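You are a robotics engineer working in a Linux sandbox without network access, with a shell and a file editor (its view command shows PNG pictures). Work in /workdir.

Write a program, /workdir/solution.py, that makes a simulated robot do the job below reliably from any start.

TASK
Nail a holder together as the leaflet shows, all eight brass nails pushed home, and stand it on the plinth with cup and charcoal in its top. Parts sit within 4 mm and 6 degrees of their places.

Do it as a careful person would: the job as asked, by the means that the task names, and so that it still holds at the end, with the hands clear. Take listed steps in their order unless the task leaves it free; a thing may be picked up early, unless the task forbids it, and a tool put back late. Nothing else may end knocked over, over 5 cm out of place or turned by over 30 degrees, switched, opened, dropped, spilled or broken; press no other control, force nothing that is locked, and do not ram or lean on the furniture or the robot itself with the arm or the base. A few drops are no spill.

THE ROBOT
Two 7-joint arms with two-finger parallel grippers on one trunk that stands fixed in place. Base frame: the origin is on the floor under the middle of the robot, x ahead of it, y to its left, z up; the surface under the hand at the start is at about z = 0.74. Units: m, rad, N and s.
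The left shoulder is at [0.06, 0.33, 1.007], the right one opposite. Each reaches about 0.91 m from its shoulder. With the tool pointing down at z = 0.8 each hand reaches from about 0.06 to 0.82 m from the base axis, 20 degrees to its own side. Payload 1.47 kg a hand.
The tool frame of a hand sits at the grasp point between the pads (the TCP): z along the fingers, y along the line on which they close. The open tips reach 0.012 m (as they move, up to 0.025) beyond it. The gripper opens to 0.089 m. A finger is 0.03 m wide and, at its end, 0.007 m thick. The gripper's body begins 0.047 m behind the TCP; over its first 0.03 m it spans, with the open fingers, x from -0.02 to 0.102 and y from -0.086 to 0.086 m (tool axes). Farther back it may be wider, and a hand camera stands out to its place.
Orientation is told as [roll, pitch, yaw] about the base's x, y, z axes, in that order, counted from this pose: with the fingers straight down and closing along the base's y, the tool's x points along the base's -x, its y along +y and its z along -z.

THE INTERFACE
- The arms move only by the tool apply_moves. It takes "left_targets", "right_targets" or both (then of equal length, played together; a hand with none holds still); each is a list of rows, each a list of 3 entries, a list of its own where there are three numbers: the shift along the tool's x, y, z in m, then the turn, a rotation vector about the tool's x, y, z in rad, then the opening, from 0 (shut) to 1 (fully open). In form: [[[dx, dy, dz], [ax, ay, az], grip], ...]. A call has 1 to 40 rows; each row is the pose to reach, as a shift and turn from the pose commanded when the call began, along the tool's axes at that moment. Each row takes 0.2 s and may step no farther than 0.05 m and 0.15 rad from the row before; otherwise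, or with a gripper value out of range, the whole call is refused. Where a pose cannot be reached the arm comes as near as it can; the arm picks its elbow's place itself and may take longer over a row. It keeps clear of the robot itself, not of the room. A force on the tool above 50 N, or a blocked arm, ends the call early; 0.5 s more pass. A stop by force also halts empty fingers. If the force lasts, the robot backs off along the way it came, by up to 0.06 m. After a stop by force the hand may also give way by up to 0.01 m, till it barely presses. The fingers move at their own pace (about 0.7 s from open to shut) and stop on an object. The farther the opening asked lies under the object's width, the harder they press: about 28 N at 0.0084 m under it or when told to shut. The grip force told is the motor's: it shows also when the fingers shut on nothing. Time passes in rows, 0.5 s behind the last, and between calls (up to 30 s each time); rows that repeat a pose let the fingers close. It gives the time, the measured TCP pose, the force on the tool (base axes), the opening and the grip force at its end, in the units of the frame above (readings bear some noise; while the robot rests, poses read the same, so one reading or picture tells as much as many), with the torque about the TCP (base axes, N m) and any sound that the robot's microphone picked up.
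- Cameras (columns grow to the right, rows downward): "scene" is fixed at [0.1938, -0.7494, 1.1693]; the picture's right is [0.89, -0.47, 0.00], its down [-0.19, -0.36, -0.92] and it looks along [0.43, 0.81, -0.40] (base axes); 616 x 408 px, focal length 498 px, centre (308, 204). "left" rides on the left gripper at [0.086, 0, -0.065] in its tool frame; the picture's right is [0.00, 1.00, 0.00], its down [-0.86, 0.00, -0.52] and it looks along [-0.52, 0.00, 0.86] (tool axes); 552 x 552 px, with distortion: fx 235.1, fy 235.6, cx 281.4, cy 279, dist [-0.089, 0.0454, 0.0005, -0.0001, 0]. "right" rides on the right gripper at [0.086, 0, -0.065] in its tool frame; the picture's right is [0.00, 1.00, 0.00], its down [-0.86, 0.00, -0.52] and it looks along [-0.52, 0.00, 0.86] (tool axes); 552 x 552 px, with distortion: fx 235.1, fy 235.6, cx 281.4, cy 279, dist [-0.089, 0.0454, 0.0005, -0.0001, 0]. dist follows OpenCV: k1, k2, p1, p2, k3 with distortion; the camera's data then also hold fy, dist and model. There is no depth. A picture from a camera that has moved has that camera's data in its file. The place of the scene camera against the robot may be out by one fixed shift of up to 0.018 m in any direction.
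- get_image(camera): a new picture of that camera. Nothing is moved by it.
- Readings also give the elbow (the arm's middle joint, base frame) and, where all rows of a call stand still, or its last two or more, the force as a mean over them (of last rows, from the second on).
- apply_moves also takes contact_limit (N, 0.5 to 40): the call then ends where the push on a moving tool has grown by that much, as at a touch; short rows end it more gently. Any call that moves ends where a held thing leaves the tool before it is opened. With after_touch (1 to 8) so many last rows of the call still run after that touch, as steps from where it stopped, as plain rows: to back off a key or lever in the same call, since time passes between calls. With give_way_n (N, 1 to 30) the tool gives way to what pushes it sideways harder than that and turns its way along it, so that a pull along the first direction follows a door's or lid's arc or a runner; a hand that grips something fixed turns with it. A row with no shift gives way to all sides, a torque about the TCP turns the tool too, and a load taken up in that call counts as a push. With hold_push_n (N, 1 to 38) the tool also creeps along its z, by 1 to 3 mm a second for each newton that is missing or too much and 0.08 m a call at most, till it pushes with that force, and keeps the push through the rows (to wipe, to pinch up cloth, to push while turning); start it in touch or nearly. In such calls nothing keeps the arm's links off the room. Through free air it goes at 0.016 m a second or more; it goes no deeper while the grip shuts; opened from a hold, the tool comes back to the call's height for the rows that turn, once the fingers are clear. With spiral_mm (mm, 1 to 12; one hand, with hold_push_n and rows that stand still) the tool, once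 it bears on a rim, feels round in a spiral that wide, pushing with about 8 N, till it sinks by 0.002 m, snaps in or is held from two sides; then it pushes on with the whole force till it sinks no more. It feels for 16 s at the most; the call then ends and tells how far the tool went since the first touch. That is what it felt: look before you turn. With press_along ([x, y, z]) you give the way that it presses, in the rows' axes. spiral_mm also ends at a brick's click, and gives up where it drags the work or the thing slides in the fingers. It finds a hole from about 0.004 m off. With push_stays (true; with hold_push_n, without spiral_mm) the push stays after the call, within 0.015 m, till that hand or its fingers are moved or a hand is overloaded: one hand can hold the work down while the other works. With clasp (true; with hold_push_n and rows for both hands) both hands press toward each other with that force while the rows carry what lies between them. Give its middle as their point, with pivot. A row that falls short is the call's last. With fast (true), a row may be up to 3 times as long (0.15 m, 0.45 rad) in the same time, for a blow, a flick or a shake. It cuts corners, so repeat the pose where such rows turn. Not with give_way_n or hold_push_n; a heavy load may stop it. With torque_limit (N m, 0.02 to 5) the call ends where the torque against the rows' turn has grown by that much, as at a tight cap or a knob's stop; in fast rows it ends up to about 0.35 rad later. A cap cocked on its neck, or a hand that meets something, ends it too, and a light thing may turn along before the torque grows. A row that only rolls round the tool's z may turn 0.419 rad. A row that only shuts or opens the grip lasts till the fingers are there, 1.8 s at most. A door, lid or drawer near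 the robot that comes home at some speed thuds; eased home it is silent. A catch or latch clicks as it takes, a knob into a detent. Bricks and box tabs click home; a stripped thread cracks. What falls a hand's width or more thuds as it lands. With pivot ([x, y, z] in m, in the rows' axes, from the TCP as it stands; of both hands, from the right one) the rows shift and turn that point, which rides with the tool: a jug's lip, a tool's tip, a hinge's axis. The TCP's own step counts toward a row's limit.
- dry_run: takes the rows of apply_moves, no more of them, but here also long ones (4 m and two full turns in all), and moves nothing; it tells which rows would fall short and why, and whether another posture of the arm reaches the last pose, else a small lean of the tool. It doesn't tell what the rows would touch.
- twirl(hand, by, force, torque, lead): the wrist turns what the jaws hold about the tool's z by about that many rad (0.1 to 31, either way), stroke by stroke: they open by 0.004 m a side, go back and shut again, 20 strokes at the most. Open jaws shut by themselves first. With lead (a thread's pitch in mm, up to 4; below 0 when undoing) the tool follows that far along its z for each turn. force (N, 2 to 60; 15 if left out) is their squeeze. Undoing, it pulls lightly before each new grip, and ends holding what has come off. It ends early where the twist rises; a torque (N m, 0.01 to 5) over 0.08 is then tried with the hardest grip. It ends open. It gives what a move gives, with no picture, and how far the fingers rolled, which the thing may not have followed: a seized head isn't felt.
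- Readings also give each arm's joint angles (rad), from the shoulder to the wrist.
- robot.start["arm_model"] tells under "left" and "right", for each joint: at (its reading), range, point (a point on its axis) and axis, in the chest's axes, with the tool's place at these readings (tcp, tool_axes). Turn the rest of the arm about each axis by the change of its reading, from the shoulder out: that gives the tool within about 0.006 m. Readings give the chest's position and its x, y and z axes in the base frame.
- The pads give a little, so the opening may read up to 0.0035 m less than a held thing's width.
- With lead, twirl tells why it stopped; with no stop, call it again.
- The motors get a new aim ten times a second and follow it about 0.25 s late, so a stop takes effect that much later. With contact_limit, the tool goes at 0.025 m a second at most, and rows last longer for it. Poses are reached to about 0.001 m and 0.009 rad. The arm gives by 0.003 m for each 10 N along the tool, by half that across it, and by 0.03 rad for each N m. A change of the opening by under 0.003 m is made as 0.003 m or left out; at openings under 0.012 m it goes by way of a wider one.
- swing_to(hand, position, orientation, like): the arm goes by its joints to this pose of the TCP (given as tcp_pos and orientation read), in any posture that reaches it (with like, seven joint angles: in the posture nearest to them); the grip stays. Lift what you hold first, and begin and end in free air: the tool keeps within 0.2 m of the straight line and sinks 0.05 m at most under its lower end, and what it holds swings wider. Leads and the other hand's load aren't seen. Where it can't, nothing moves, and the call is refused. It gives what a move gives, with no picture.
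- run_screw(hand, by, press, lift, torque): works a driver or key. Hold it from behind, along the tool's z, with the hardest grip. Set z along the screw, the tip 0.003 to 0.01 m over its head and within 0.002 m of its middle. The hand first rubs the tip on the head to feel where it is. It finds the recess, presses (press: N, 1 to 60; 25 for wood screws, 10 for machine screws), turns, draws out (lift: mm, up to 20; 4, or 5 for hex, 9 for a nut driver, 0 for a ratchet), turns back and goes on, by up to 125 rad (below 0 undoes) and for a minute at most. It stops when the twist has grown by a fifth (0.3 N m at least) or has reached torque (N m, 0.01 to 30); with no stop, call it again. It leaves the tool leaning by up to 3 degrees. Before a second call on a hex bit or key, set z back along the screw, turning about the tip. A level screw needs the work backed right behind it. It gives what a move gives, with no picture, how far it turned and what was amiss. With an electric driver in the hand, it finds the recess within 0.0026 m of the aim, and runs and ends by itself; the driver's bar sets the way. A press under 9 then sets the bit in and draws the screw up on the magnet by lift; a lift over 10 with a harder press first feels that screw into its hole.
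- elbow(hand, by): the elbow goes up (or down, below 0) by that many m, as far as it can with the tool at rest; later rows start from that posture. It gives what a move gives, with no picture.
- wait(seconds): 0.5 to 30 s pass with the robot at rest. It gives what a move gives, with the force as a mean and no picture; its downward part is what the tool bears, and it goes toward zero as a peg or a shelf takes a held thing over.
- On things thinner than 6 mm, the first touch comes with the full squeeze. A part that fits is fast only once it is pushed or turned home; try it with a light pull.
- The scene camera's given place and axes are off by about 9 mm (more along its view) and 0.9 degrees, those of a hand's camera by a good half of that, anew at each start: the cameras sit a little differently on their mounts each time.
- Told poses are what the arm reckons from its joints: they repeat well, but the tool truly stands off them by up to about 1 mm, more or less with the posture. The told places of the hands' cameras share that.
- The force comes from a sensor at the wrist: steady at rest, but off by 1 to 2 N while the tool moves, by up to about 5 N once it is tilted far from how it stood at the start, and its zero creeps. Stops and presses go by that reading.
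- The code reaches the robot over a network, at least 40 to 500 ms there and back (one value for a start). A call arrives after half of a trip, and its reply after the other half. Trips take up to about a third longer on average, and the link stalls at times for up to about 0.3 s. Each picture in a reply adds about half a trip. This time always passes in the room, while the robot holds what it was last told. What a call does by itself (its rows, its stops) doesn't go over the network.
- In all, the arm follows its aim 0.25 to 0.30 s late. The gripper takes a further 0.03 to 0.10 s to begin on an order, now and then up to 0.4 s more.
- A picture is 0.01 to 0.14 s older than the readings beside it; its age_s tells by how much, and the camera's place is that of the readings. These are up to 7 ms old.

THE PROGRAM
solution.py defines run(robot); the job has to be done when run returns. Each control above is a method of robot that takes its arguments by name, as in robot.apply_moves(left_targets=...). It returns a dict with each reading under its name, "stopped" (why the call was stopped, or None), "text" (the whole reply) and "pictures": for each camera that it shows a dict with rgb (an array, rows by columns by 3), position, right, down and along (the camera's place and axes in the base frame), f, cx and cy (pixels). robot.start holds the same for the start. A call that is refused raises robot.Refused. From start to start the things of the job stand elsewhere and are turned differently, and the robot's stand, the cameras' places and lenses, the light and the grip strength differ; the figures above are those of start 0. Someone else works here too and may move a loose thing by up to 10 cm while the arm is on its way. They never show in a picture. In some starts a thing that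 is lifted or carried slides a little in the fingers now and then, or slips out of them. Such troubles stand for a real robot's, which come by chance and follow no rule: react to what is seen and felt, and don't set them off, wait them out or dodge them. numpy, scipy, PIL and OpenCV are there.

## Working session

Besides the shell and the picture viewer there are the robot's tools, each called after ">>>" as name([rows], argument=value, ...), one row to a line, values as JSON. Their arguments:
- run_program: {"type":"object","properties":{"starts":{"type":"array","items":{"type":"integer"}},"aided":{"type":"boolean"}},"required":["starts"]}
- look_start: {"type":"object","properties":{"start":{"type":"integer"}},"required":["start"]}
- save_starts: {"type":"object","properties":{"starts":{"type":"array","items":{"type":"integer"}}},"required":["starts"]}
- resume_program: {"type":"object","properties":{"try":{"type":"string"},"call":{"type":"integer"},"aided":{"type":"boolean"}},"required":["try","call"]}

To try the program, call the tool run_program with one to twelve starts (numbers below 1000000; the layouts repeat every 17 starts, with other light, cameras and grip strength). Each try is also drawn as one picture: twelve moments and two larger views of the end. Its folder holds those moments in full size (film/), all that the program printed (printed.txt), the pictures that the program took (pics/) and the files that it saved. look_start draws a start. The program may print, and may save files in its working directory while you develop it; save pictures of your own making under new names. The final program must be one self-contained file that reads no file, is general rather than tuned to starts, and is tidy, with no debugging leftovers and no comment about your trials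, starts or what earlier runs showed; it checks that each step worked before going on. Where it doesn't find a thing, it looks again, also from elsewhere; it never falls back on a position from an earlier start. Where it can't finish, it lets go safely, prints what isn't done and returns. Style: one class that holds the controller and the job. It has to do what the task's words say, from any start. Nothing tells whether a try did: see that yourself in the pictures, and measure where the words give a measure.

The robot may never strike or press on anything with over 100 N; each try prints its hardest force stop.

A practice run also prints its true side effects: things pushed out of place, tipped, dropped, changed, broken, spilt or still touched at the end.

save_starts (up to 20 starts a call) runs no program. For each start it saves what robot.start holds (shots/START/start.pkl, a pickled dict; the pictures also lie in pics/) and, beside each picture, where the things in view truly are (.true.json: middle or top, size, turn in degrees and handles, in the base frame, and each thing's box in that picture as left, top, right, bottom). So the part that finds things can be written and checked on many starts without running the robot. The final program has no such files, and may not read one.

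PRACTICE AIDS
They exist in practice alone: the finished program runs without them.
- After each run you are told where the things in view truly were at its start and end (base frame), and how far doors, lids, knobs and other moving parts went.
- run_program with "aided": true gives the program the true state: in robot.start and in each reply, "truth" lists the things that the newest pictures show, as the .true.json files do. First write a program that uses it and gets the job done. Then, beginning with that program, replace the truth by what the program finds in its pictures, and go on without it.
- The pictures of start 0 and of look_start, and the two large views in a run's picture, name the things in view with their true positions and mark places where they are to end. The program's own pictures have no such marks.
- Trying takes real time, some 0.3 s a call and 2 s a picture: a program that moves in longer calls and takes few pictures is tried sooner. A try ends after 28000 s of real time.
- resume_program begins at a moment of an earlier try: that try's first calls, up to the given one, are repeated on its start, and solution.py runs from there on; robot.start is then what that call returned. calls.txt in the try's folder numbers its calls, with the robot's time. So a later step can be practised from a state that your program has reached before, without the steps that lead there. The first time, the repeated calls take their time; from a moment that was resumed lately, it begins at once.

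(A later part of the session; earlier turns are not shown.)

```bash
cd /workdir && cat src/e_nail.py src/e_ways.py
```

```text
# Nails in pictures.

def yellowness(tone):
    return (tone[..., 1] - tone[..., 2]) / (tone[..., 1] + 0.3)


def brass_spots(views, solids, low, high, z):
    """Places at a height where the pictures agree on something small and yellow, the plainest first."""
    cell = 1.5 * MM
    points = at_height(ground_grid(low, high, cell), z)
    maps, spots = [], []
    for view in views:
        yellow = cv2.morphologyEx(cv2.GaussianBlur(yellowness(view.tone), (0, 0), 0.8), cv2.MORPH_TOPHAT, np.ones((17, 17)))
        maps.append(cv2.dilate(yellow, np.ones((3, 3))))
        plan = cv2.GaussianBlur(sample(yellow * view.free, project(view, points)), (0, 0), 1.5)
        peaks = points[(plan > 0.05) & (plan == cv2.dilate(plan, np.ones((13, 13)))) & (norm(points - view.camera[:3, 3]) < 0.45)]
        spots.append(peaks[in_sight(view, peaks, solids)])
    spots = np.vstack(spots)
    if not len(spots):
        return []
    weights = np.array([in_sight(view, spots, solids) / (1 + (norm(spots - view.camera[:3, 3]) / 0.35) ** 6) for view in views])
    values = np.array([sample(yellow, project(view, spots)) for view, yellow in zip(views, maps)])
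    plain = ((weights * np.sqrt(values)).sum(0) / (weights.sum(0) + 0.1)) ** 2
    found = []
    for i in np.argsort(-plain):
        if plain[i] > 0.03 and all(norm(spots[i] - spot) > 12 * MM for _, spot in found):
            found.append((plain[i], spots[i]))
    return found


def patch_of(view, points, radius, solids=()):
    """The rays and colours of the pixels that look at the space round some points, past the hands and clear of the solids."""
    eye, centre = view.camera[:3, 3], points.mean(0)
    distance = norm(centre - eye)
    if unit(centre - eye) @ view.camera[:3, 2] < 0.55:
        return None
    half = int(2 * (radius + norm(points - centre).max()) / distance * view.focal[0]) + 2
    pixels = (ground_grid((-half, -half), (half, half), 1) + project(view, centre).round()).reshape(-1, 2).astype(int)
    pixels = pixels[((pixels >= 0) & (pixels < view.free.shape[::-1])).all(1)]
    if len(pixels) < 100:
        return None
    rays = rays_of(view, pixels)
    depths = rays @ (points - eye).T
    misses = dot(points - eye, points - eye) - depths ** 2
    ends = eye + rays * np.take_along_axis(depths, misses.argmin(1)[:, None], 1)
    keep = misses.min(1) < radius ** 2
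    keep[keep] = ~(hidden(eye, ends[keep], view.partner + solids_at(hand_shape(view.width), view.tool))
                   | hidden(eye, (ends + radius * rays)[keep], solids))
    if keep.sum() < 100:
        return None
    colours = view.tone[pixels[keep, 1], pixels[keep, 0]]
    return SimpleNamespace(eye=eye, rays=rays[keep], blur=0.4 * distance / view.focal[0], yellow=yellowness(colours),
                           colours=np.linalg.qr(colours - colours.mean(0))[0])


def nail_cover(patch, pose, blur):
    """How much of each pixel a nail covers, scaled to mean 0 and length 1."""
    balls = carry(pose, NAIL_BALLS[:, :3]) - patch.eye
    outside = (np.sqrt(np.maximum(dot(balls, balls) - (patch.rays @ balls.T) ** 2, 0)) - NAIL_BALLS[:, 3]).min(1)
    cover = -np.tanh(outside / (2 * np.hypot(patch.blur, blur)))
    return unit(cover - cover.mean())


def likeness(patches, pose, blur=0.0):
    """How well yellow pixels and a nail at the pose go together, up to 1."""
    return np.average([nail_cover(p, pose, blur) @ unit(p.yellow - p.yellow.mean()) for p in patches],
                      weights=[len(p.rays) for p in patches])


def fit_nail(patches, guesses, spread, frame=None):
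    """Lays a nail on the patches, from the best of the guesses. Gives its pose and its likeness."""
    patches = [patch for patch in patches if patch]
    if not patches:
        return guesses[0], 0.0
    pose, change = max(guesses, key=lambda guess: likeness(patches, guess, 0.6 * MM)), np.zeros(6)

    def misfit(c):
        covers = [nail_cover(p, nudged(pose, c, frame), blur) for p in patches]
        return np.concatenate([(cover - p.colours @ (cover @ p.colours)) * len(cover) ** 0.5 for p, cover in zip(patches, covers)])

    for blur in np.array([1, 1, 0.6, 0.6, 0.3, 0.3, 0, 0, 0, 0]) * MM:
        change = solve(misfit, 0.1, np.maximum(spread, 1e-7), 10, change)
    pose = nudged(pose, change, frame)
    return pose, likeness(patches, pose)


def lying_nail(views, spot, solids):
    """The pose and the likeness of a nail that lies at a spot."""
    patches = [patch_of(view, spot[None], 26 * MM, grown(solids, 2 * MM)) for view in views if in_sight(view, spot[None], solids)[0]]
    guesses = [shift(*spot) @ turn(z=yaw) @ turn(y=90 * DEG) @ shift(z=-along)
               for yaw in np.arange(0, 360, 12) * DEG for along in (0, 3 * MM, 8 * MM)]
    return fit_nail(sorted(filter(None, patches), key=lambda patch: patch.blur)[:3], guesses, [0.01, 0.01, 0, 0, 0, 0.5])


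def hole_in(view, mouth):
    """Where a view shows a hole on the surface of a mouth's pose, and how dark it is."""
    grid = at_height(ground_grid((-8 * MM, -8 * MM), (8 * MM, 8 * MM), 0.1 * MM), 0)
    light = sample(view.tone, project(view, carry(mouth, grid)))[..., :2].mean(-1)
    dark = cv2.morphologyEx(light, cv2.MORPH_BLACKHAT, cv2.getStructuringElement(cv2.MORPH_ELLIPSE, (47, 47)))
    dark = np.where(norm(grid) < 4 * MM, cv2.GaussianBlur(dark, (0, 0), 7), 0)
    return carry(mouth, grid.reshape(-1, 3)[dark.argmax()]), dark.max() / light.max()


# Ways to hold the things. A grip has the tool's pose in the thing's frame, the width held with its play,
# and the openings to come and to leave with.

def grips_at(frame, width, opening, leans=(0,), cost=0.0, strain=3.0, play=None, release=None):
    """Grips whose finger tips go as deep as a frame's origin, along its z, and close along its y."""
    grips = []
    for lean, half_turn in itertools.product(np.array(leans) * DEG, (0, np.pi)):
        back = (11 * abs(np.sin(lean)) - 4 * (1 - np.cos(lean))) * MM
        tool = frame @ shift(z=-back) @ turn(y=lean) @ turn(z=half_turn) @ shift(z=-tip_reach(width * MM))
        grips.append(SimpleNamespace(tool=tool, width=width * MM, play=(play or 0.6 + width / 16) * MM,
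                                     opening=min(opening * MM, WIDE_OPEN), release=min((release or opening) * MM, WIDE_OPEN),
                                     cost=cost + strain * abs(lean)))
    return grips


def both_ways(*angles):
    return [0] + [side * angle for angle in angles for side in (-1, 1)]


def edge_grips(place, depth):
    """On the faces of a side panel, over its upper edge."""
    return [grip for x in (0, -20, -35) for grip in
            grips_at(place @ at_mm(x, 0, half_depth(x) - depth) @ DOWN, THICK, 24, both_ways(10, 20, 30), -x / 25)]


def face_panel_grips():
    return [grip for side in (np.eye(4), OVER) for grip in
            grips_at(side @ at_mm(-24, 0, 1.2 - THICK / 2) @ DOWN, 2 * half_width(-9), 89, both_ways(5, 10), strain=12)]


def body_grips(place):
    """Across the holder, from over a keyhole panel."""
    return grips_at(place @ at_mm(-26, 0, half_depth(-26) + THICK - 26) @ DOWN, 2 * half_width(-11), 89, both_ways(10, 20, 30))


def rim_grips():
    """On a wall of the holder, from its wide end."""
    walls = SIDE_PLACES + [side @ FACE_PLACE @ turn(x=90 * DEG) for side in (np.eye(4), OVER)]
    return [grip for wall in walls for grip in grips_at(wall @ at_mm(40) @ turn(y=-90 * DEG), THICK, 22, both_ways(10, 20, 30))]


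def cup_grips():
    return (grips_at(at_mm(z=34) @ DOWN, 71, 86, both_ways(8, 16), 1) +
            grips_at(at_mm(z=32) @ turn(z=90 * DEG) @ DOWN, 84, 89, both_ways(8, 16)))


def deep_cup_grips():
    return grips_at(at_mm(z=20) @ DOWN, 71, 86, both_ways(15, 30, 45))


def charcoal_grips(*leans):
    return grips_at(at_mm(z=8) @ DOWN, 33, 44, both_ways(*leans), release=36)


def nail_grips():
    """On the shank of a lying nail with the head standing out, and on the head from behind."""
    grips = []
    for roll in np.array(both_ways(5, 10)) * DEG:
        frame = turn(z=roll) @ at_mm(3.7 - 11 * abs(roll), 0, 22.5) @ turn(y=90 * DEG)
        grips += grips_at(frame, 2, 8, (-5, 0, 5, 10), 8 * abs(roll), 6)
    for lean in both_ways(8, 16, 24):
        grips += grips_at(turn(z=90 * DEG) @ at_mm(z=4.5 + 11 * abs(np.sin(lean * DEG))), 9, 16, [lean], strain=6)
    return grips


def rough_nail_grip(yaw, aside, lean, roll):
    """On the head of a lying nail from any side, or from end to end. Angles are in degrees, aside is in mm."""
    balls = carry(turn(x=-yaw * DEG), NAIL_BALLS[:, :3]) / MM
    between = abs(balls[:, 2] + aside) < 18
    low, high = (balls[:, 1] - NAIL_BALLS[:, 3] / MM)[between].min(), (balls[:, 1] + NAIL_BALLS[:, 3] / MM)[between].max()
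    opening = high - low + 4
    lift = (opening / 2 + 7) * abs(roll * DEG)
    frame = turn(x=yaw * DEG) @ at_mm(3.7 - lift, (low + high) / 2) @ turn(z=roll * DEG) @ turn(y=90 * DEG) @ at_mm(aside)
    too_high = 11 * abs(np.sin(lean * DEG)) - aside * np.tan(lean * DEG) + (opening + 5) * abs(roll * DEG)
    off_corner = max(abs(aside) - 11 * np.cos(lean * DEG) + 2, 0)
    askew = np.interp(abs((yaw + 90) % 180 - 90), (0, 20, 45, 70, 90), (0, 0.5, 3, 3, 1.5))
    return grips_at(frame, opening / 2, opening, [lean], askew + (too_high / 2.5) ** 4 + (off_corner / 3) ** 2, play=opening / 2 - 1)[0]


def kind_of(shape, rests=(np.eye(4),), period=360, grips=(), rough=()):
    """A kind of thing: how it may rest, after how many degrees it looks the same, its grips, and those that only serve to shift it."""
    return SimpleNamespace(shape=shape, rests=rests, yaws=np.arange(0, period, 4) * DEG, grips=grips, rough=rough or grips,
                           twins=[turn(z=yaw * DEG) for yaw in range(0, 180, period)])


KINDS = {
    "leaflet": kind_of(LEAFLET),
    "nail block": kind_of(NAIL_BLOCK, period=180),
    "plinth": kind_of(PLINTH, period=180),
    "cup": kind_of(CUP, period=180, grips=cup_grips(), rough=cup_grips() + deep_cup_grips()),
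    "charcoal": kind_of(CHARCOAL, period=20, grips=charcoal_grips(8), rough=charcoal_grips(15, 30, 45)),
    "side panel": kind_of(SIDE_PANEL, [SIDE_REST], grips=edge_grips(np.eye(4), 19)),
    "keyhole panel": kind_of(FACE_PANEL, [FACE_REST], grips=face_panel_grips()),
    "nail": kind_of(NAIL, [NAIL_REST], grips=nail_grips()),
    "trough": kind_of(TROUGH, grips=body_grips(np.eye(4)) + [g for place in SIDE_PLACES for g in edge_grips(place @ OVER, 25)]),
    "holder": kind_of(HOLDER, grips=body_grips(np.eye(4)) + body_grips(OVER) + rim_grips()),
}

# How far a fit may move a pose along and about the base axes, or for a held thing the tool's axes.
LYING = [0.01, 0.01, 0.001, 0.002, 0.002, 0.1]
LOOSE = [0.01, 0.01, 0.01, 0.1, 0.1, 0.1]
PINCHED = [0.01, 0.001, 0.01, 0.005, 0.15, 0.02]
SPANNED = [0.01, 0.002, 0.01, 0.005, 0.15, 0.1]
SLIGHT = [0.003, 0.003, 0.003, 0.003, 0.003, 0.006]
SEATED = [0.002, 0.002, 0.002, 0.02, 0.02, 0.02]

# The first looks over the table: hand, place from the jig's middle, distance and yaw.
SURVEY = [(RIGHT, -0.1, -0.33, 0.25, 0), (RIGHT, 0.11, -0.36, 0.25, 180), (RIGHT, 0, -0.3, 0.25, 90),
          (LEFT, -0.1, 0.02, 0.26, 0), (LEFT, 0, 0, 0.25, 90), (LEFT, -0.04, 0.04, 0.25, 180), (LEFT, 0, 0.05, 0.25, 270),
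          (LEFT, -0.04, 0.3, 0.27, 270), (LEFT, -0.04, 0.33, 0.29, 180),
          (RIGHT, -0.04, -0.15, 0.25, 90), (RIGHT, -0.11, -0.08, 0.25, 180), (RIGHT, -0.11, -0.12, 0.25, 290)]
```

```bash
cd /workdir && cat src/f_job.py
```

```text
TRIES = 8
AIR = 25 * MM


class Trouble(Exception):
    """A step didn't work."""


def thing(name, shape, pose):
    return SimpleNamespace(name=name, shape=shape, pose=pose, size=norm(shape.corners).max(), lost=False,
                           kind=KINDS.get(name.rstrip(" 0123456789")))


def hand_at(pose, width):
    return thing("hand", whole_hand(int(round(width / MM))), pose)


def solids_of(items):
    return [planes for item in items for planes in solids_at(item.shape, item.pose)]


def gaps(points, items):
    """How far points are from the things, up to 0.15 m."""
    out = np.full(points.shape[:-1], 0.15)
    for item in items:
        near = norm(points - item.pose[:3, 3]) < item.size + 0.15
        if near.any():
            out[near] = np.minimum(out[near], gap_to(carry(inverse(item.pose), points[near]), item.shape.solids))
    return out


def clearance(poses, width, items, load=None):
    """The room to spare between the things and a hand with its load, at each of the poses."""
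    points, room = hand_probes(int(round(width / MM)))
    if load:
        outline = np.vstack([load.shape.corners, edge_samples(load.shape, 15 * MM).points])
        points, room = np.vstack([points, carry(load.pose, outline)]), np.r_[room, np.zeros(len(outline))]
    return (gaps(np.array([carry(pose, points) for pose in poses]), items) - room).min(1)


def squeeze(room):
    """The cost of having little room."""
    return np.interp(room / MM, (-100, 0, 1.5, 5), (200, 7, 2, 0))


def apart(a, b):
    """The distance and the angle between two poses."""
    return norm(a[:3, 3] - b[:3, 3]), norm(rotvec(inverse(a) @ b))


def close(a, b, distance, angle):
    return np.less(apart(a, b), (distance, angle)).all()


class Job:
    """The controller of the two arms, and the job that they do."""

    def __init__(self, robot):
        self.robot = robot
        self.readings = dict(robot.start)
        chest = shift(*self.readings["chest position"])
        chest[:3, :3] = Rotation.from_matrix(np.transpose(self.readings["chest axes"])).as_matrix()
        self.arm = {hand: arm_from(self.readings["arm_model"][hand], chest) for hand in OTHER}
        self.aim = {hand: self.measured(hand) for hand in OTHER}
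        self.opening = {hand: WIDE_OPEN for hand in OTHER}
        self.mounts = {hand: [] for hand in OTHER}
        self.correction = {hand: None for hand in OTHER}
        self.load = {hand: None for hand in OTHER}
        self.things = {}
        self.nails_seen, self.standing = 0, None
        self.chance, self.variety = np.random.default_rng(0), 0
        self.note("table", box((-2000, 2000), (-2000, 2000), (-500, 0)), shift(z=TABLE_TOP))

    # Readings

    def measured(self, hand):
        pose = np.eye(4)
        pose[:3, :3] = Rotation.from_euler("xyz", self.readings[hand + "_orientation"]).as_matrix()
        return placed(pose @ DOWN, self.readings[hand + "_tcp_pos"])

    def joints(self, hand):
        return np.array(self.readings[hand + "_joint angles"])

    def width(self, hand):
        return self.readings[hand + "_width"]

    def force(self, hand):
        return np.array(self.readings[hand + "_force"])

    # What is where

    def note(self, name, shape, pose):
        self.things[name] = thing(name, shape, pose)
        return self.things[name]

    def others(self, *names):
        return [item for name, item in self.things.items() if name not in names and not item.lost]

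    def loose_nails(self):
        return [item for item in self.others() if item.shape is NAIL]

    def bulk(self, hand, pose=None):
        """A hand, its load and its arm as things, where they are or at another pose."""
        posture = self.joints(hand) if pose is None else self.plan(hand, [pose])[1]
        pose, load = self.aim[hand] if pose is None else pose, self.load[hand]
        items = [hand_at(pose, self.width(hand))] + ([thing(load.name, load.shape, pose @ load.pose)] if load else [])
        if posture is not None:
            _, (elbow,), (wrist,) = forward(self.arm[hand], posture)
            items += [thing("arm", LIMB, placed(turn_between([0, 0, 1], unit(elbow - end)), end)) for end in (wrist, self.arm[hand].point[0])]
        return items

    def room(self, hand, poses, width=None):
        """The room round a hand and its load at each pose. The other arm counts as thicker than it is."""
        width, load = width or self.width(hand), self.load[hand]
        return np.minimum(clearance(poses, width, self.others(), load), clearance(poses, width, self.bulk(OTHER[hand]), load) - 15 * MM)

    # Planning

    def cheapest(self, options, judge):
        """Of (cost, option) pairs, the best option once the judge's cost is added. After trouble, chance has a say."""
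        best, least = None, np.inf
        costs = np.array([cost for cost, _ in options]) + self.chance.uniform(0, self.variety, len(options))
        for i in np.argsort(costs):
            if costs[i] + 0.15 >= least:
                break
            cost = costs[i] + judge(options[i][1])
            if cost < least:
                best, least = options[i][1], cost
        return best

    def awkwardness(self, hand, postures):
        """A cost of postures: near joint limits, stretched, twisted, with a low elbow or with the arm near something."""
        arm = self.arm[hand]
        _, elbow, wrist = forward(arm, postures)
        spare = np.minimum(postures - arm.range[:, 0], arm.range[:, 1] - postures)
        stretch = norm(wrist - arm.point[0])
        room = gaps(np.stack([elbow * part + wrist * (1 - part) for part in (0, 0.4, 1)], 1), self.others()).min(1)
        cost = (12 * (np.maximum(0.5 - spare, 0) ** 2).sum(1) + 0.3 * postures[:, 2] ** 2 + 0.15 * postures[:, 4] ** 2
                + 40 * np.maximum(stretch - longest(arm) + 0.03, 0) + 60 * np.maximum(0.37 - stretch, 0) ** 2
                + 0.7 * np.minimum(postures[:, 5], 0) ** 2 + 10 * np.maximum(arm.point[0, 2] + 0.08 - elbow[:, 2], 0))
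        return np.where((spare.min(1) > 0.1) & (stretch < longest(arm) - 4 * MM) & (stretch > 0.19) & (room > 0.065), cost, np.inf)

    def plan(self, hand, poses, near=None, haste=0.03):
        """The cost of going through poses that lie close together, and the posture to begin with."""
        later, later_cost = None, None
        for pose in poses[::-1]:
            postures = postures_for(self.arm[hand], pose, 360)
            cost = self.awkwardness(hand, postures) if len(postures) else np.zeros(0)
            postures, cost = postures[cost < np.inf], cost[cost < np.inf] / len(poses)
            if not len(postures):
                return np.inf, None
            if later is not None:
                jump = cdist(postures, later, "sqeuclidean")
                cost = cost + np.where(jump < 2.5, 0.5 * jump + later_cost, np.inf).min(1)
            later, later_cost = postures, cost
        later_cost = later_cost + haste * ((later - (self.joints(hand) if near is None else near)) ** 2).sum(1)
        return later_cost.min(), later[later_cost.argmin()]

    def swing_is_clear(self, hand, needed, start, end):
        parts = np.linspace(0, 1, 7 + int(8 * abs(end - start).max()))
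        poses, elbows, wrists = forward(self.arm[hand], start + parts[:, None] * (end - start))
        path, forearm = poses[:, :3, 3], np.linspace(wrists, elbows, 4)
        return (cdist(path, np.linspace(path[0], path[-1])).min(1).max() < 0.19 and path[:, 2].min() > path[[0, -1], 2].min() - 0.045
                and gaps(forearm, self.others() + self.bulk(OTHER[hand])).min() > 0.06 and self.room(hand, poses).min() > needed)

    def routes(self, hand, goal):
        """Lists of postures that lead clear of everything to the goal, the short ones first."""
        arm, start = self.arm[hand], self.joints(hand)
        needed = min(AIR, *self.room(hand, forward(arm, [start, goal])[0])) - 6 * MM
        clear, middle = functools.partial(self.swing_is_clear, hand, needed), (start + goal) / 2

        def raised(posture, up, back):
            pose = forward(arm, posture)[0][0]
            cost, found = self.plan(hand, [shift(*(unit(arm.point[0, :2] - pose[:2, 3]) * back), up) @ pose], posture, 2)
            return found if cost < np.inf else posture

        def detours():
            yield []
            for ends in ([middle], [start], [goal], [start, goal], [start, middle, goal]):
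                for up, back in ((0.05, 0), (0.06, 0.04), (0.12, 0.04), (0.12, 0.12), (0.2, 0.1), (0.22, 0.22)):
                    yield [raised(posture, up, back) for posture in ends]
            for _ in range(150):
                yield [raised(posture, *self.chance.uniform((0.03, -0.05), (0.2, 0.15))) + self.chance.normal(0, scatter, 7)
                       for posture, scatter in ((start, 0.1), (middle, 0.35), (goal, 0.1))]

        for stops in detours():
            if stops:
                poses = forward(arm, stops)[0]
                if self.awkwardness(hand, np.array(stops)).max() > 12 or self.room(hand, poses).min() < AIR or poses[:, 0, 3].min() < 0.25:
                    continue
            if all(map(clear, [start] + stops, stops + [goal])):
                yield stops + [goal]

    def clear_of(self, hand, pose, wanted=AIR, least=0.0, opening=None):
        """The nearest pose with the room wanted that a straight way joins to a pose. The fingers may have another opening on that way."""
        if not least and self.room(hand, [pose])[0] > wanted:
            return pose
        up, back, home = np.array([0, 0, 1]), -pose[:3, 2], unit(self.arm[hand].point[0] - pose[:3, 3])
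        distances, options = np.arange(0, 0.2, 0.005), []
        for direction in (up, back) if least else (up, back, up + back, up + home, back + home, home, up + (0, SIDE[hand], 0)):
            poses = [shift(*unit(direction) * far) @ pose for far in distances]
            room = self.room(hand, poses)
            passage = self.room(hand, poses, opening) if opening else room
            loss = np.maximum.accumulate(np.minimum(np.maximum.accumulate(passage), 10 * MM) - passage).clip(0)
            cost = 20 * distances + (loss + (wanted + 3 * MM - room).clip(0) / 3 + (least - distances).clip(0)) / MM + 0.7 * bool(options)
            options.append((cost.min(), poses[cost.argmin()]))
        return min(options, key=lambda option: option[0] + 9 * (self.plan(hand, [option[1], pose])[0] == np.inf))[1]

    # Moving

    def swing(self, hand, pose, posture):
        """Goes to a pose by the joints."""
        angles = Rotation.from_matrix((pose @ DOWN)[:3, :3]).as_euler("xyz")
        self.readings.update(self.robot.swing_to(hand=hand, position=pose[:3, 3].tolist(),
                                                 orientation=angles.tolist(), like=posture.tolist()))
        self.aim[hand] = pose
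        self.trace("swing", hand)  #dev
        if self.readings["stopped"] or not close(self.measured(hand), pose, 5 * MM, 0.05):
            self.readings.update(self.robot.wait(seconds=1))
            self.aim[hand] = self.measured(hand)
            self.trace("wait", hand)  #dev
            self.check_holds()
            raise Trouble(f"the {hand} arm was stopped on its way")
        self.check_holds()

    def withdraw(self, hand):
        pose = self.clear_of(hand, self.aim[hand])
        if pose is not self.aim[hand]:
            self.move(hand, pose)

    def travel(self, hand, pose, *onward):
        """Takes a hand through free air to a pose, in a posture that also suits the poses onward."""
        if close(self.aim[hand], pose, 0.04, 0.02):
            room = self.room(hand, np.linspace(self.aim[hand], pose, 9))
            if room.min() > room[[0, -1]].min() - MM:
                return self.move(hand, pose)
        self.withdraw(hand)
        gate = self.clear_of(hand, pose)
        cost, posture = self.plan(hand, [gate, pose, *onward])
        if cost == np.inf:
            raise Trouble(f"a pose is out of the {hand} arm's reach")
        routes = self.routes(hand, posture)
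        for _ in range(10):
            route, before = next(routes, None), self.joints(hand)
            if route is None:
                break
            try:
                for stop in route[:-1]:
                    self.swing(hand, forward(self.arm[hand], stop)[0][0], stop)
                stop = posture  #dev
                self.swing(hand, gate, posture)
                return gate is pose or self.move(hand, pose)
            except self.robot.Refused:
                self.log("refused", sys.exc_info()[1], forward(self.arm[hand], stop)[0][0] @ DOWN, self.room(hand, [self.aim[hand], forward(self.arm[hand], stop)[0][0]]) / MM)  #dev
                if abs(self.joints(hand) - before).max() > 0.05:
                    routes = self.routes(hand, posture)
        raise Trouble(f"the {hand} arm finds no free way")

    def move(self, hand, pose, creep=0.0, step=1.2 * MM, **options):
        """Moves a hand straight to a pose, the last stretch in short steps. Tells whether nothing stopped it."""
        start = self.aim[hand]
        change = inverse(start) @ pose
        way, angle = change[:3, 3], rotvec(change)
        slow = min(1.0, creep / max(norm(way), 1e-6))
        brisk = int(np.ceil((1 - slow) * max(norm(angle) / 0.1, norm(way) / 0.02, 0.5)))
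        parts = np.r_[np.linspace(0, 1 - slow, brisk + 1)[1:],
                      np.linspace(1 - slow, 1, min(int(np.ceil(slow * max(norm(way) / step, norm(angle) / 0.03, 0.5))), 40 - brisk) + 1)[1:]]
        rows = [[(way * part).tolist(), (angle * part).tolist(), self.opening[hand] / WIDE_OPEN] for part in parts]
        self.readings.update(self.robot.apply_moves(**{hand + "_targets": rows}, **options))
        self.aim[hand] = pose
        self.trace("move", hand)  #dev
        arrived = not self.readings["stopped"] and close(self.measured(hand), pose, 15 * MM, 0.1)
        if not arrived:
            got = np.clip((inverse(start) @ self.measured(hand))[:3, 3] @ way / max(way @ way, 1e-12), 0, 1)
            on_line = start @ nudge(got * np.r_[way, angle])
            self.aim[hand] = on_line if close(on_line, self.measured(hand), 3 * MM, 0.03) else self.measured(hand)
        self.check_holds()
        return arrived

    def set_fingers(self, hand, width):
        width = float(np.clip(width, 0, WIDE_OPEN))
        if width != self.opening[hand]:
            self.opening[hand] = width
            self.move(hand, self.aim[hand])
        return self.width(hand)

    def check_holds(self):
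        for hand, load in self.load.items():
            if load and self.width(hand) < load.width - min(load.width / 2, 4 * MM):
                self.load[hand] = None
                if not self.load[OTHER[hand]]:
                    self.note(load.name, load.shape, self.aim[hand] @ load.pose).lost = True
                raise Trouble(f"the {load.name} slipped out of the {hand} hand")

    # Seeing

    def picture(self, hand):
        picture = self.robot.get_image(camera=hand)["pictures"][hand]
        self.mounts[hand].append(inverse(self.measured(hand)) @ told_camera(picture))
        mount = np.mean(self.mounts[hand], 0)
        mount[:3, :3] = Rotation.from_matrix(mount[:3, :3]).as_matrix()
        known = self.correction[hand] is not None
        view = make_view(picture, mount, self.correction[hand] if known else np.eye(4), self.width(hand), (2.5 if known else 8) * MM)
        view.partner = solids_of([hand_at(self.measured(OTHER[hand]), self.width(OTHER[hand]))])
        self.keep(hand, picture, view)  #dev
        return view

    def look(self, hand, point, distance, yaw):
        """Takes a picture of a point from above, with the hand turned as near to the yaw as it can be."""
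        def fault(pose):
            ray = point - carry(pose, EYE)
            return 15 * abs(norm(ray) - distance) + norm((unit(ray) + (0, 0, 1)) * (1.4, 1.4, 5)) ** 2 + 12 * (1 - unit(ray) @ pose[:3, :3] @ SIGHT)

        def judge(pose):
            if self.room(hand, [pose])[0] < 12 * MM:
                return np.inf
            return self.plan(hand, [pose])[0] + 3 * hidden(carry(pose, EYE), point + AROUND, screens).mean()

        screens = [planes for planes in solids_of(self.others()) if gap_to(point[None], [planes])[0] > 6 * MM]
        (x, y), options = unit(point[:2] - self.arm[hand].point[0, :2]), []
        for angle, lean, farther in itertools.product(np.arange(-180, 180, 30) * DEG, np.arange(0, 61, 12) * DEG, (0, 0.025, 0.05, 0.09, 0.16)):
            pose = turn(y * lean, -x * lean) @ turn(z=yaw + angle) @ DOWN
            pose = placed(pose, point - pose[:3, :3] @ (SIGHT * (distance + farther) + EYE))
            options.append((0.5 * lean + abs(angle) + fault(pose), pose))
        pose = self.cheapest(options, judge)
        if pose is None:
            raise Trouble(f"the {hand} hand can't look there")
        self.travel(hand, pose)
        return self.picture(hand)

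    def make_way(self, hand, work):
        """Takes a hand to its own side of where its partner is going to work, unless it is there."""
        def in_the_way(pose, bulk):
            room = min(clearance([pose], self.width(hand), avoid, self.load[hand])[0], clearance(partner_poses, WIDE_OPEN, bulk).min())
            return room < 0.08 or SIDE[hand] * (pose[1, 3] - work[1, 3]) < 0.05

        def judge(pose):
            free = self.room(hand, [pose])[0] > AIR and not in_the_way(pose, self.bulk(hand, pose))
            return self.plan(hand, [pose], haste=0.2)[0] if free else np.inf

        partner_poses = work, shift(z=0.08) @ work
        avoid = [item for pose in partner_poses for item in self.bulk(OTHER[hand], pose)]
        if in_the_way(self.aim[hand], self.bulk(hand)):
            places = (0.42, 0.17, 0.22), (0.42, 0.3, 0.22), (0.4, 0.45, 0.25), (0.33, 0.58, 0.27), (0.25, 0.72, 0.36)
            pose = self.cheapest([(4 * y, shift(x, SIDE[hand] * y, TABLE_TOP + z) @ turn(z=yaw * DEG) @ DOWN)
                                  for yaw in range(0, 360, 45) for x, y, z in places], judge)
            if pose is not None:
                self.travel(hand, pose)
```

```bash
cd /workdir && cat src/g_find.py src/h_handle.py
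```

```text
    # Finding

    def find_jig(self):
        view = self.picture(LEFT)
        for point in ((0.55, 0.1), (0.65, 0.25), (0.45, -0.05), None):
            guess = search([view], JIG, shift(z=TABLE_TOP), (0.3, -0.3), (0.9, 0.45), np.arange(-30, 31, 2) * DEG, 1, 4 * MM)[0][1]
            if jig_in(view, guess, 0.02, np.arange(-2, 3) * DEG)[1] > 0.45:
                return guess
            if point:
                view = self.look(LEFT, np.r_[point, TABLE_TOP], 0.42, 0)
        raise Trouble("the jig isn't to be seen")

    def survey(self):
        """Looks the table over, calibrates both cameras on the jig and finds the things."""
        jig = self.find_jig()
        self.note("jig", JIG, jig)
        self.note("borders", BORDERS, jig)
        self.note("unseen", union(box((-300, 400), (-600, 600), (0, 90)), moved(LEAFLET, shift(0.1))), jig)
        views = {LEFT: [], RIGHT: []}
        for hand, x, y, distance, yaw in SURVEY:
            views[hand].append(self.look(hand, carry(jig, [x, y, 0.02]), distance, yaw * DEG))
        for hand in (RIGHT, LEFT):
            nearest = sorted(views[hand], key=lambda view: norm(view.camera[:2, 3] - jig[:2, 3]))[:4]
            jig, agreement, self.correction[hand] = calibrated(nearest, jig)
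            self.log("calibrated", hand, agreement, jig, self.correction[hand])  #dev
            if agreement < 0.5:
                raise Trouble(f"the {hand} camera can't be calibrated on the jig")
            for view in views[hand]:
                view.camera = view.told @ self.correction[hand]
                view.free = free_of_hand(view, 2.5 * MM)
        del self.things["unseen"]
        self.note("jig", JIG, jig)
        self.note("borders", BORDERS, jig)
        views = views[LEFT] + views[RIGHT]
        foot = search(views, LEAFLET, shift(z=TABLE_TOP), carry(jig, [0.05, -0.2, 0]), carry(jig, [0.25, 0.2, 0]),
                      heading(jig) + np.arange(-10, 11, 2) * DEG, 1, 5 * MM)[0][1]
        self.note("leaflet", LEAFLET, fit_pose(views, LEAFLET, foot, LYING, solids_at(JIG, jig))[0])
        for name in ("keyhole panel 1", "keyhole panel 2", "side panel 1", "side panel 2", "plinth", "nail block", "cup", "charcoal"):
            if not self.locate(name, views, *(jig[:2, 3] + TABLE)):
                raise Trouble(f"the {name} isn't to be seen")
        for name, shape, panel in (("rack", RACK, "keyhole panel"), ("slotted block", SLOTTED_BLOCK, "side panel")):
            first, second = self.things[panel + " 1"].pose, self.things[panel + " 2"].pose
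            self.note(name, shape, shift(*(first[:2, 3] + second[:2, 3]) / 2, TABLE_TOP) @ turn(z=heading(first)))
        self.locate_nails(views, *(jig[:2, 3] + TABLE))

    def locate(self, name, views, low, high):
        """Searches the views for a thing that rests between two corners. Tells whether it is there."""
        kind, others = KINDS[name.rstrip(" 12")], self.others(name, "rack", "slotted block")
        best = 0.2
        for rest in kind.rests:
            for score, pose in search(views, kind.shape, shift(z=TABLE_TOP) @ rest, low, high, kind.yaws, 10):
                if score * 0.95 > best:
                    pose, agreement, _ = fit_pose(views, kind.shape, pose, LYING, solids_of(others), (4, 2, 1.5))
                    core = carry(pose, 0.7 * kind.shape.corners + 0.3 * kind.shape.corners.mean(0))
                    if score * agreement > best and gaps(core, others).min() > 0:
                        best = score * agreement
                        self.note(name, kind.shape, pose)
        self.log("located", name, best, self.things[name].pose if best > 0.2 else None)  #dev
        return best > 0.2

    def locate_nails(self, views, low, high):
        """Adds the nails that the views show between two corners to those that are known."""
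        solids = solids_of(item for item in self.others("table") if item.shape is not NAIL)
        for plainness, spot in brass_spots(views, solids, low, high, TABLE_TOP + HEAD_RADIUS)[:12]:
            if plainness > 0.09 and gaps(spot[None], self.loose_nails())[0] > 3 * MM:
                pose, like = lying_nail(views, spot, solids)
                self.log("nail", plainness, like, pose)  #dev
                if like * plainness > 0.085:
                    self.nails_seen += 1
                    self.note(f"nail {self.nails_seen}", NAIL, pose)
        return bool(self.loose_nails())

    def sweep(self):
        """Views of the whole table, from the hands that are free."""
        views = []
        for hand, x, y, distance, yaw in SURVEY:
            with contextlib.suppress(Trouble):
                point = carry(self.things["jig"].pose, [x, y, 0.02])
                views += [] if self.load[hand] else [self.look(hand, point, distance, yaw * DEG + self.chance.normal(0, 0.3))]
        return views

    def find_again(self, item):
        """Looks for a lost thing round the place where it last was, then all over the table."""
        point, corners = np.r_[item.pose[:2, 3], TABLE_TOP], self.things["jig"].pose[:2, 3] + TABLE
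        hand = min(OTHER, key=lambda hand: norm(point - self.arm[hand].point[0]) + bool(self.load[hand]))
        self.set_fingers(hand, WIDE_OPEN)
        views = [self.look(hand, point, 0.26, yaw * DEG) for yaw in (270, 180, 90)]
        if not self.locate(item.name, views, point[:2] - 0.15, point[:2] + 0.15) and not self.locate(item.name, self.sweep(), *corners):
            raise Trouble(f"the {item.name} isn't to be seen")

    # Choosing hands and grips

    def ways(self, item, poses, grips, putting=False):
        """The ways in which a hand can hold a thing at any of the (cost, pose) pairs, the best first."""
        ways, others = [], self.others(item.name, "table")
        for grip in grips:
            tools, opening = [pose @ grip.tool for _, pose in poses], grip.release if putting else grip.opening
            possible = clearance(tools, opening, [self.things["table"]]) > -MM
            if not possible.any() or clearance([grip.tool], opening, [thing("", item.shape, np.eye(4))])[0] < -MM:
                continue
            for (cost, pose), tool, room in itertools.compress(zip(poses, tools, clearance(tools, opening, others)), possible):
                for hand in OTHER if room > 0 else ():
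                    crossing = 7 * max(-SIDE[hand] * tool[1, 3] - 0.05, 0)
                    total = cost + grip.cost + squeeze(room) + crossing + self.plan(hand, [shift(z=0.07) @ tool, tool], haste=0)[0]
                    if total < np.inf:
                        ways.append(SimpleNamespace(cost=total, hand=hand, grip=grip, pose=pose))
        return sorted(ways, key=lambda way: way.cost)

    def rough_grips(self, item):
        """Grips that only serve to shift a thing. For a nail they are bred to fit in where it lies."""
        if item.shape is not NAIL:
            return item.kind.rough

        def fault(numbers):
            if (abs(numbers) > (360, 13, 50, 15)).any():
                return np.inf
            grip = rough_nail_grip(*numbers)
            tool = item.pose @ grip.tool
            beyond = min(overreach(arm, tool) for arm in self.arm.values()) + 0.02
            return grip.cost + squeeze(clearance([tool], grip.opening, near)[0]) + 100 * max(beyond, 0)

        near = [other for other in self.others(item.name, "table") if gaps(item.pose[None, :3, 3], [other])[0] < 0.1 or other.size > 0.1]
        kept = sorted(self.chance.uniform(-1, 1, (700, 4)) * (180, 12, 40, 12), key=fault)[:40]
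        for scale in (1, 0.7, 0.5, 0.35, 0.25):
            kept = [min([numbers, *(numbers + self.chance.normal(0, scale, (10, 4)) * (12, 3, 8, 4))], key=fault) for numbers in kept]
        return [rough_nail_grip(*numbers) for numbers in sorted(kept, key=fault)[:16]]

    def choose(self, item, targets, grips, passing=4):
        """The best way to pick a thing up and the way to hold it at a target: the same grip, or two that allow a handover."""
        def judge(pair):
            pick, put = pair
            giver = hand_at(pick.grip.tool, pick.grip.opening)
            return 0 if pick.hand == put.hand or clearance([put.grip.tool], put.grip.opening, [giver])[0] > MM else np.inf

        picks = [SimpleNamespace(cost=0, hand=hand, grip=item.grip) for hand in OTHER if self.load[hand] is item]
        grips = grips + [pick.grip for pick in picks]
        picks = picks or self.ways(item, [(0, item.pose @ twin) for twin in item.kind.twins], grips)
        puts = self.ways(item, targets, grips, True) if picks else []
        return self.cheapest([(pick.cost + put.cost + (0 if pick.hand == put.hand else passing), (pick, put))
                              for pick in picks for put in puts if pick.hand != put.hand or pick.grip is put.grip], judge)

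    def meeting(self, giver, grip, first):
        """Where a hand best holds out its load for its partner to come by way of a first pose and take it with a grip."""
        taker, load, jig = OTHER[giver], self.load[giver], self.things["jig"].pose
        relative = load.pose @ grip.tool
        across = unit(relative[:3, 2] - [0, 0, 1]) * SIDE[giver]
        upright = placed(np.eye(4), -carry(relative, [0, 0, 0.02]))
        upright = turn_between(across, [0, 1, 0]) @ upright
        options = []
        for x, y, z, yaw, roll, pitch in itertools.product((-0.14, -0.06, -0.22), (-0.08, 0.02), (0.1, 0.16, 0.22, 0.28),
                                                           both_ways(25), both_ways(25), range(0, 360, 30)):
            pose = shift(jig[0, 3] + x, y, TABLE_TOP + z) @ turn(z=yaw * DEG) @ turn(x=roll * DEG) @ turn(y=pitch * DEG) @ upright
            pointing = pose[:3, 2] + (pose @ relative)[:3, 2]
            options.append((6 * abs(x + 0.12) + 5 * z + (abs(yaw) + abs(roll)) / 60 + norm(pointing) - pointing @ [0.4, 0, -0.9], pose))

        def judge(pose):
            taking = [pose @ load.pose @ first, pose @ relative]
            if min(clearance([pose], load.width, self.others(), load)[0], clearance(taking, grip.opening, self.others()).min()) < 0.04:
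                return np.inf
            return self.plan(giver, [pose, pose @ shift(z=-0.07)], haste=0.01)[0] + self.plan(taker, taking, haste=0.01)[0] - 1

        pose = self.cheapest(options, judge)
        if pose is None:
            raise Trouble(f"the hands can't meet to pass the {load.name}")
        return pose
```

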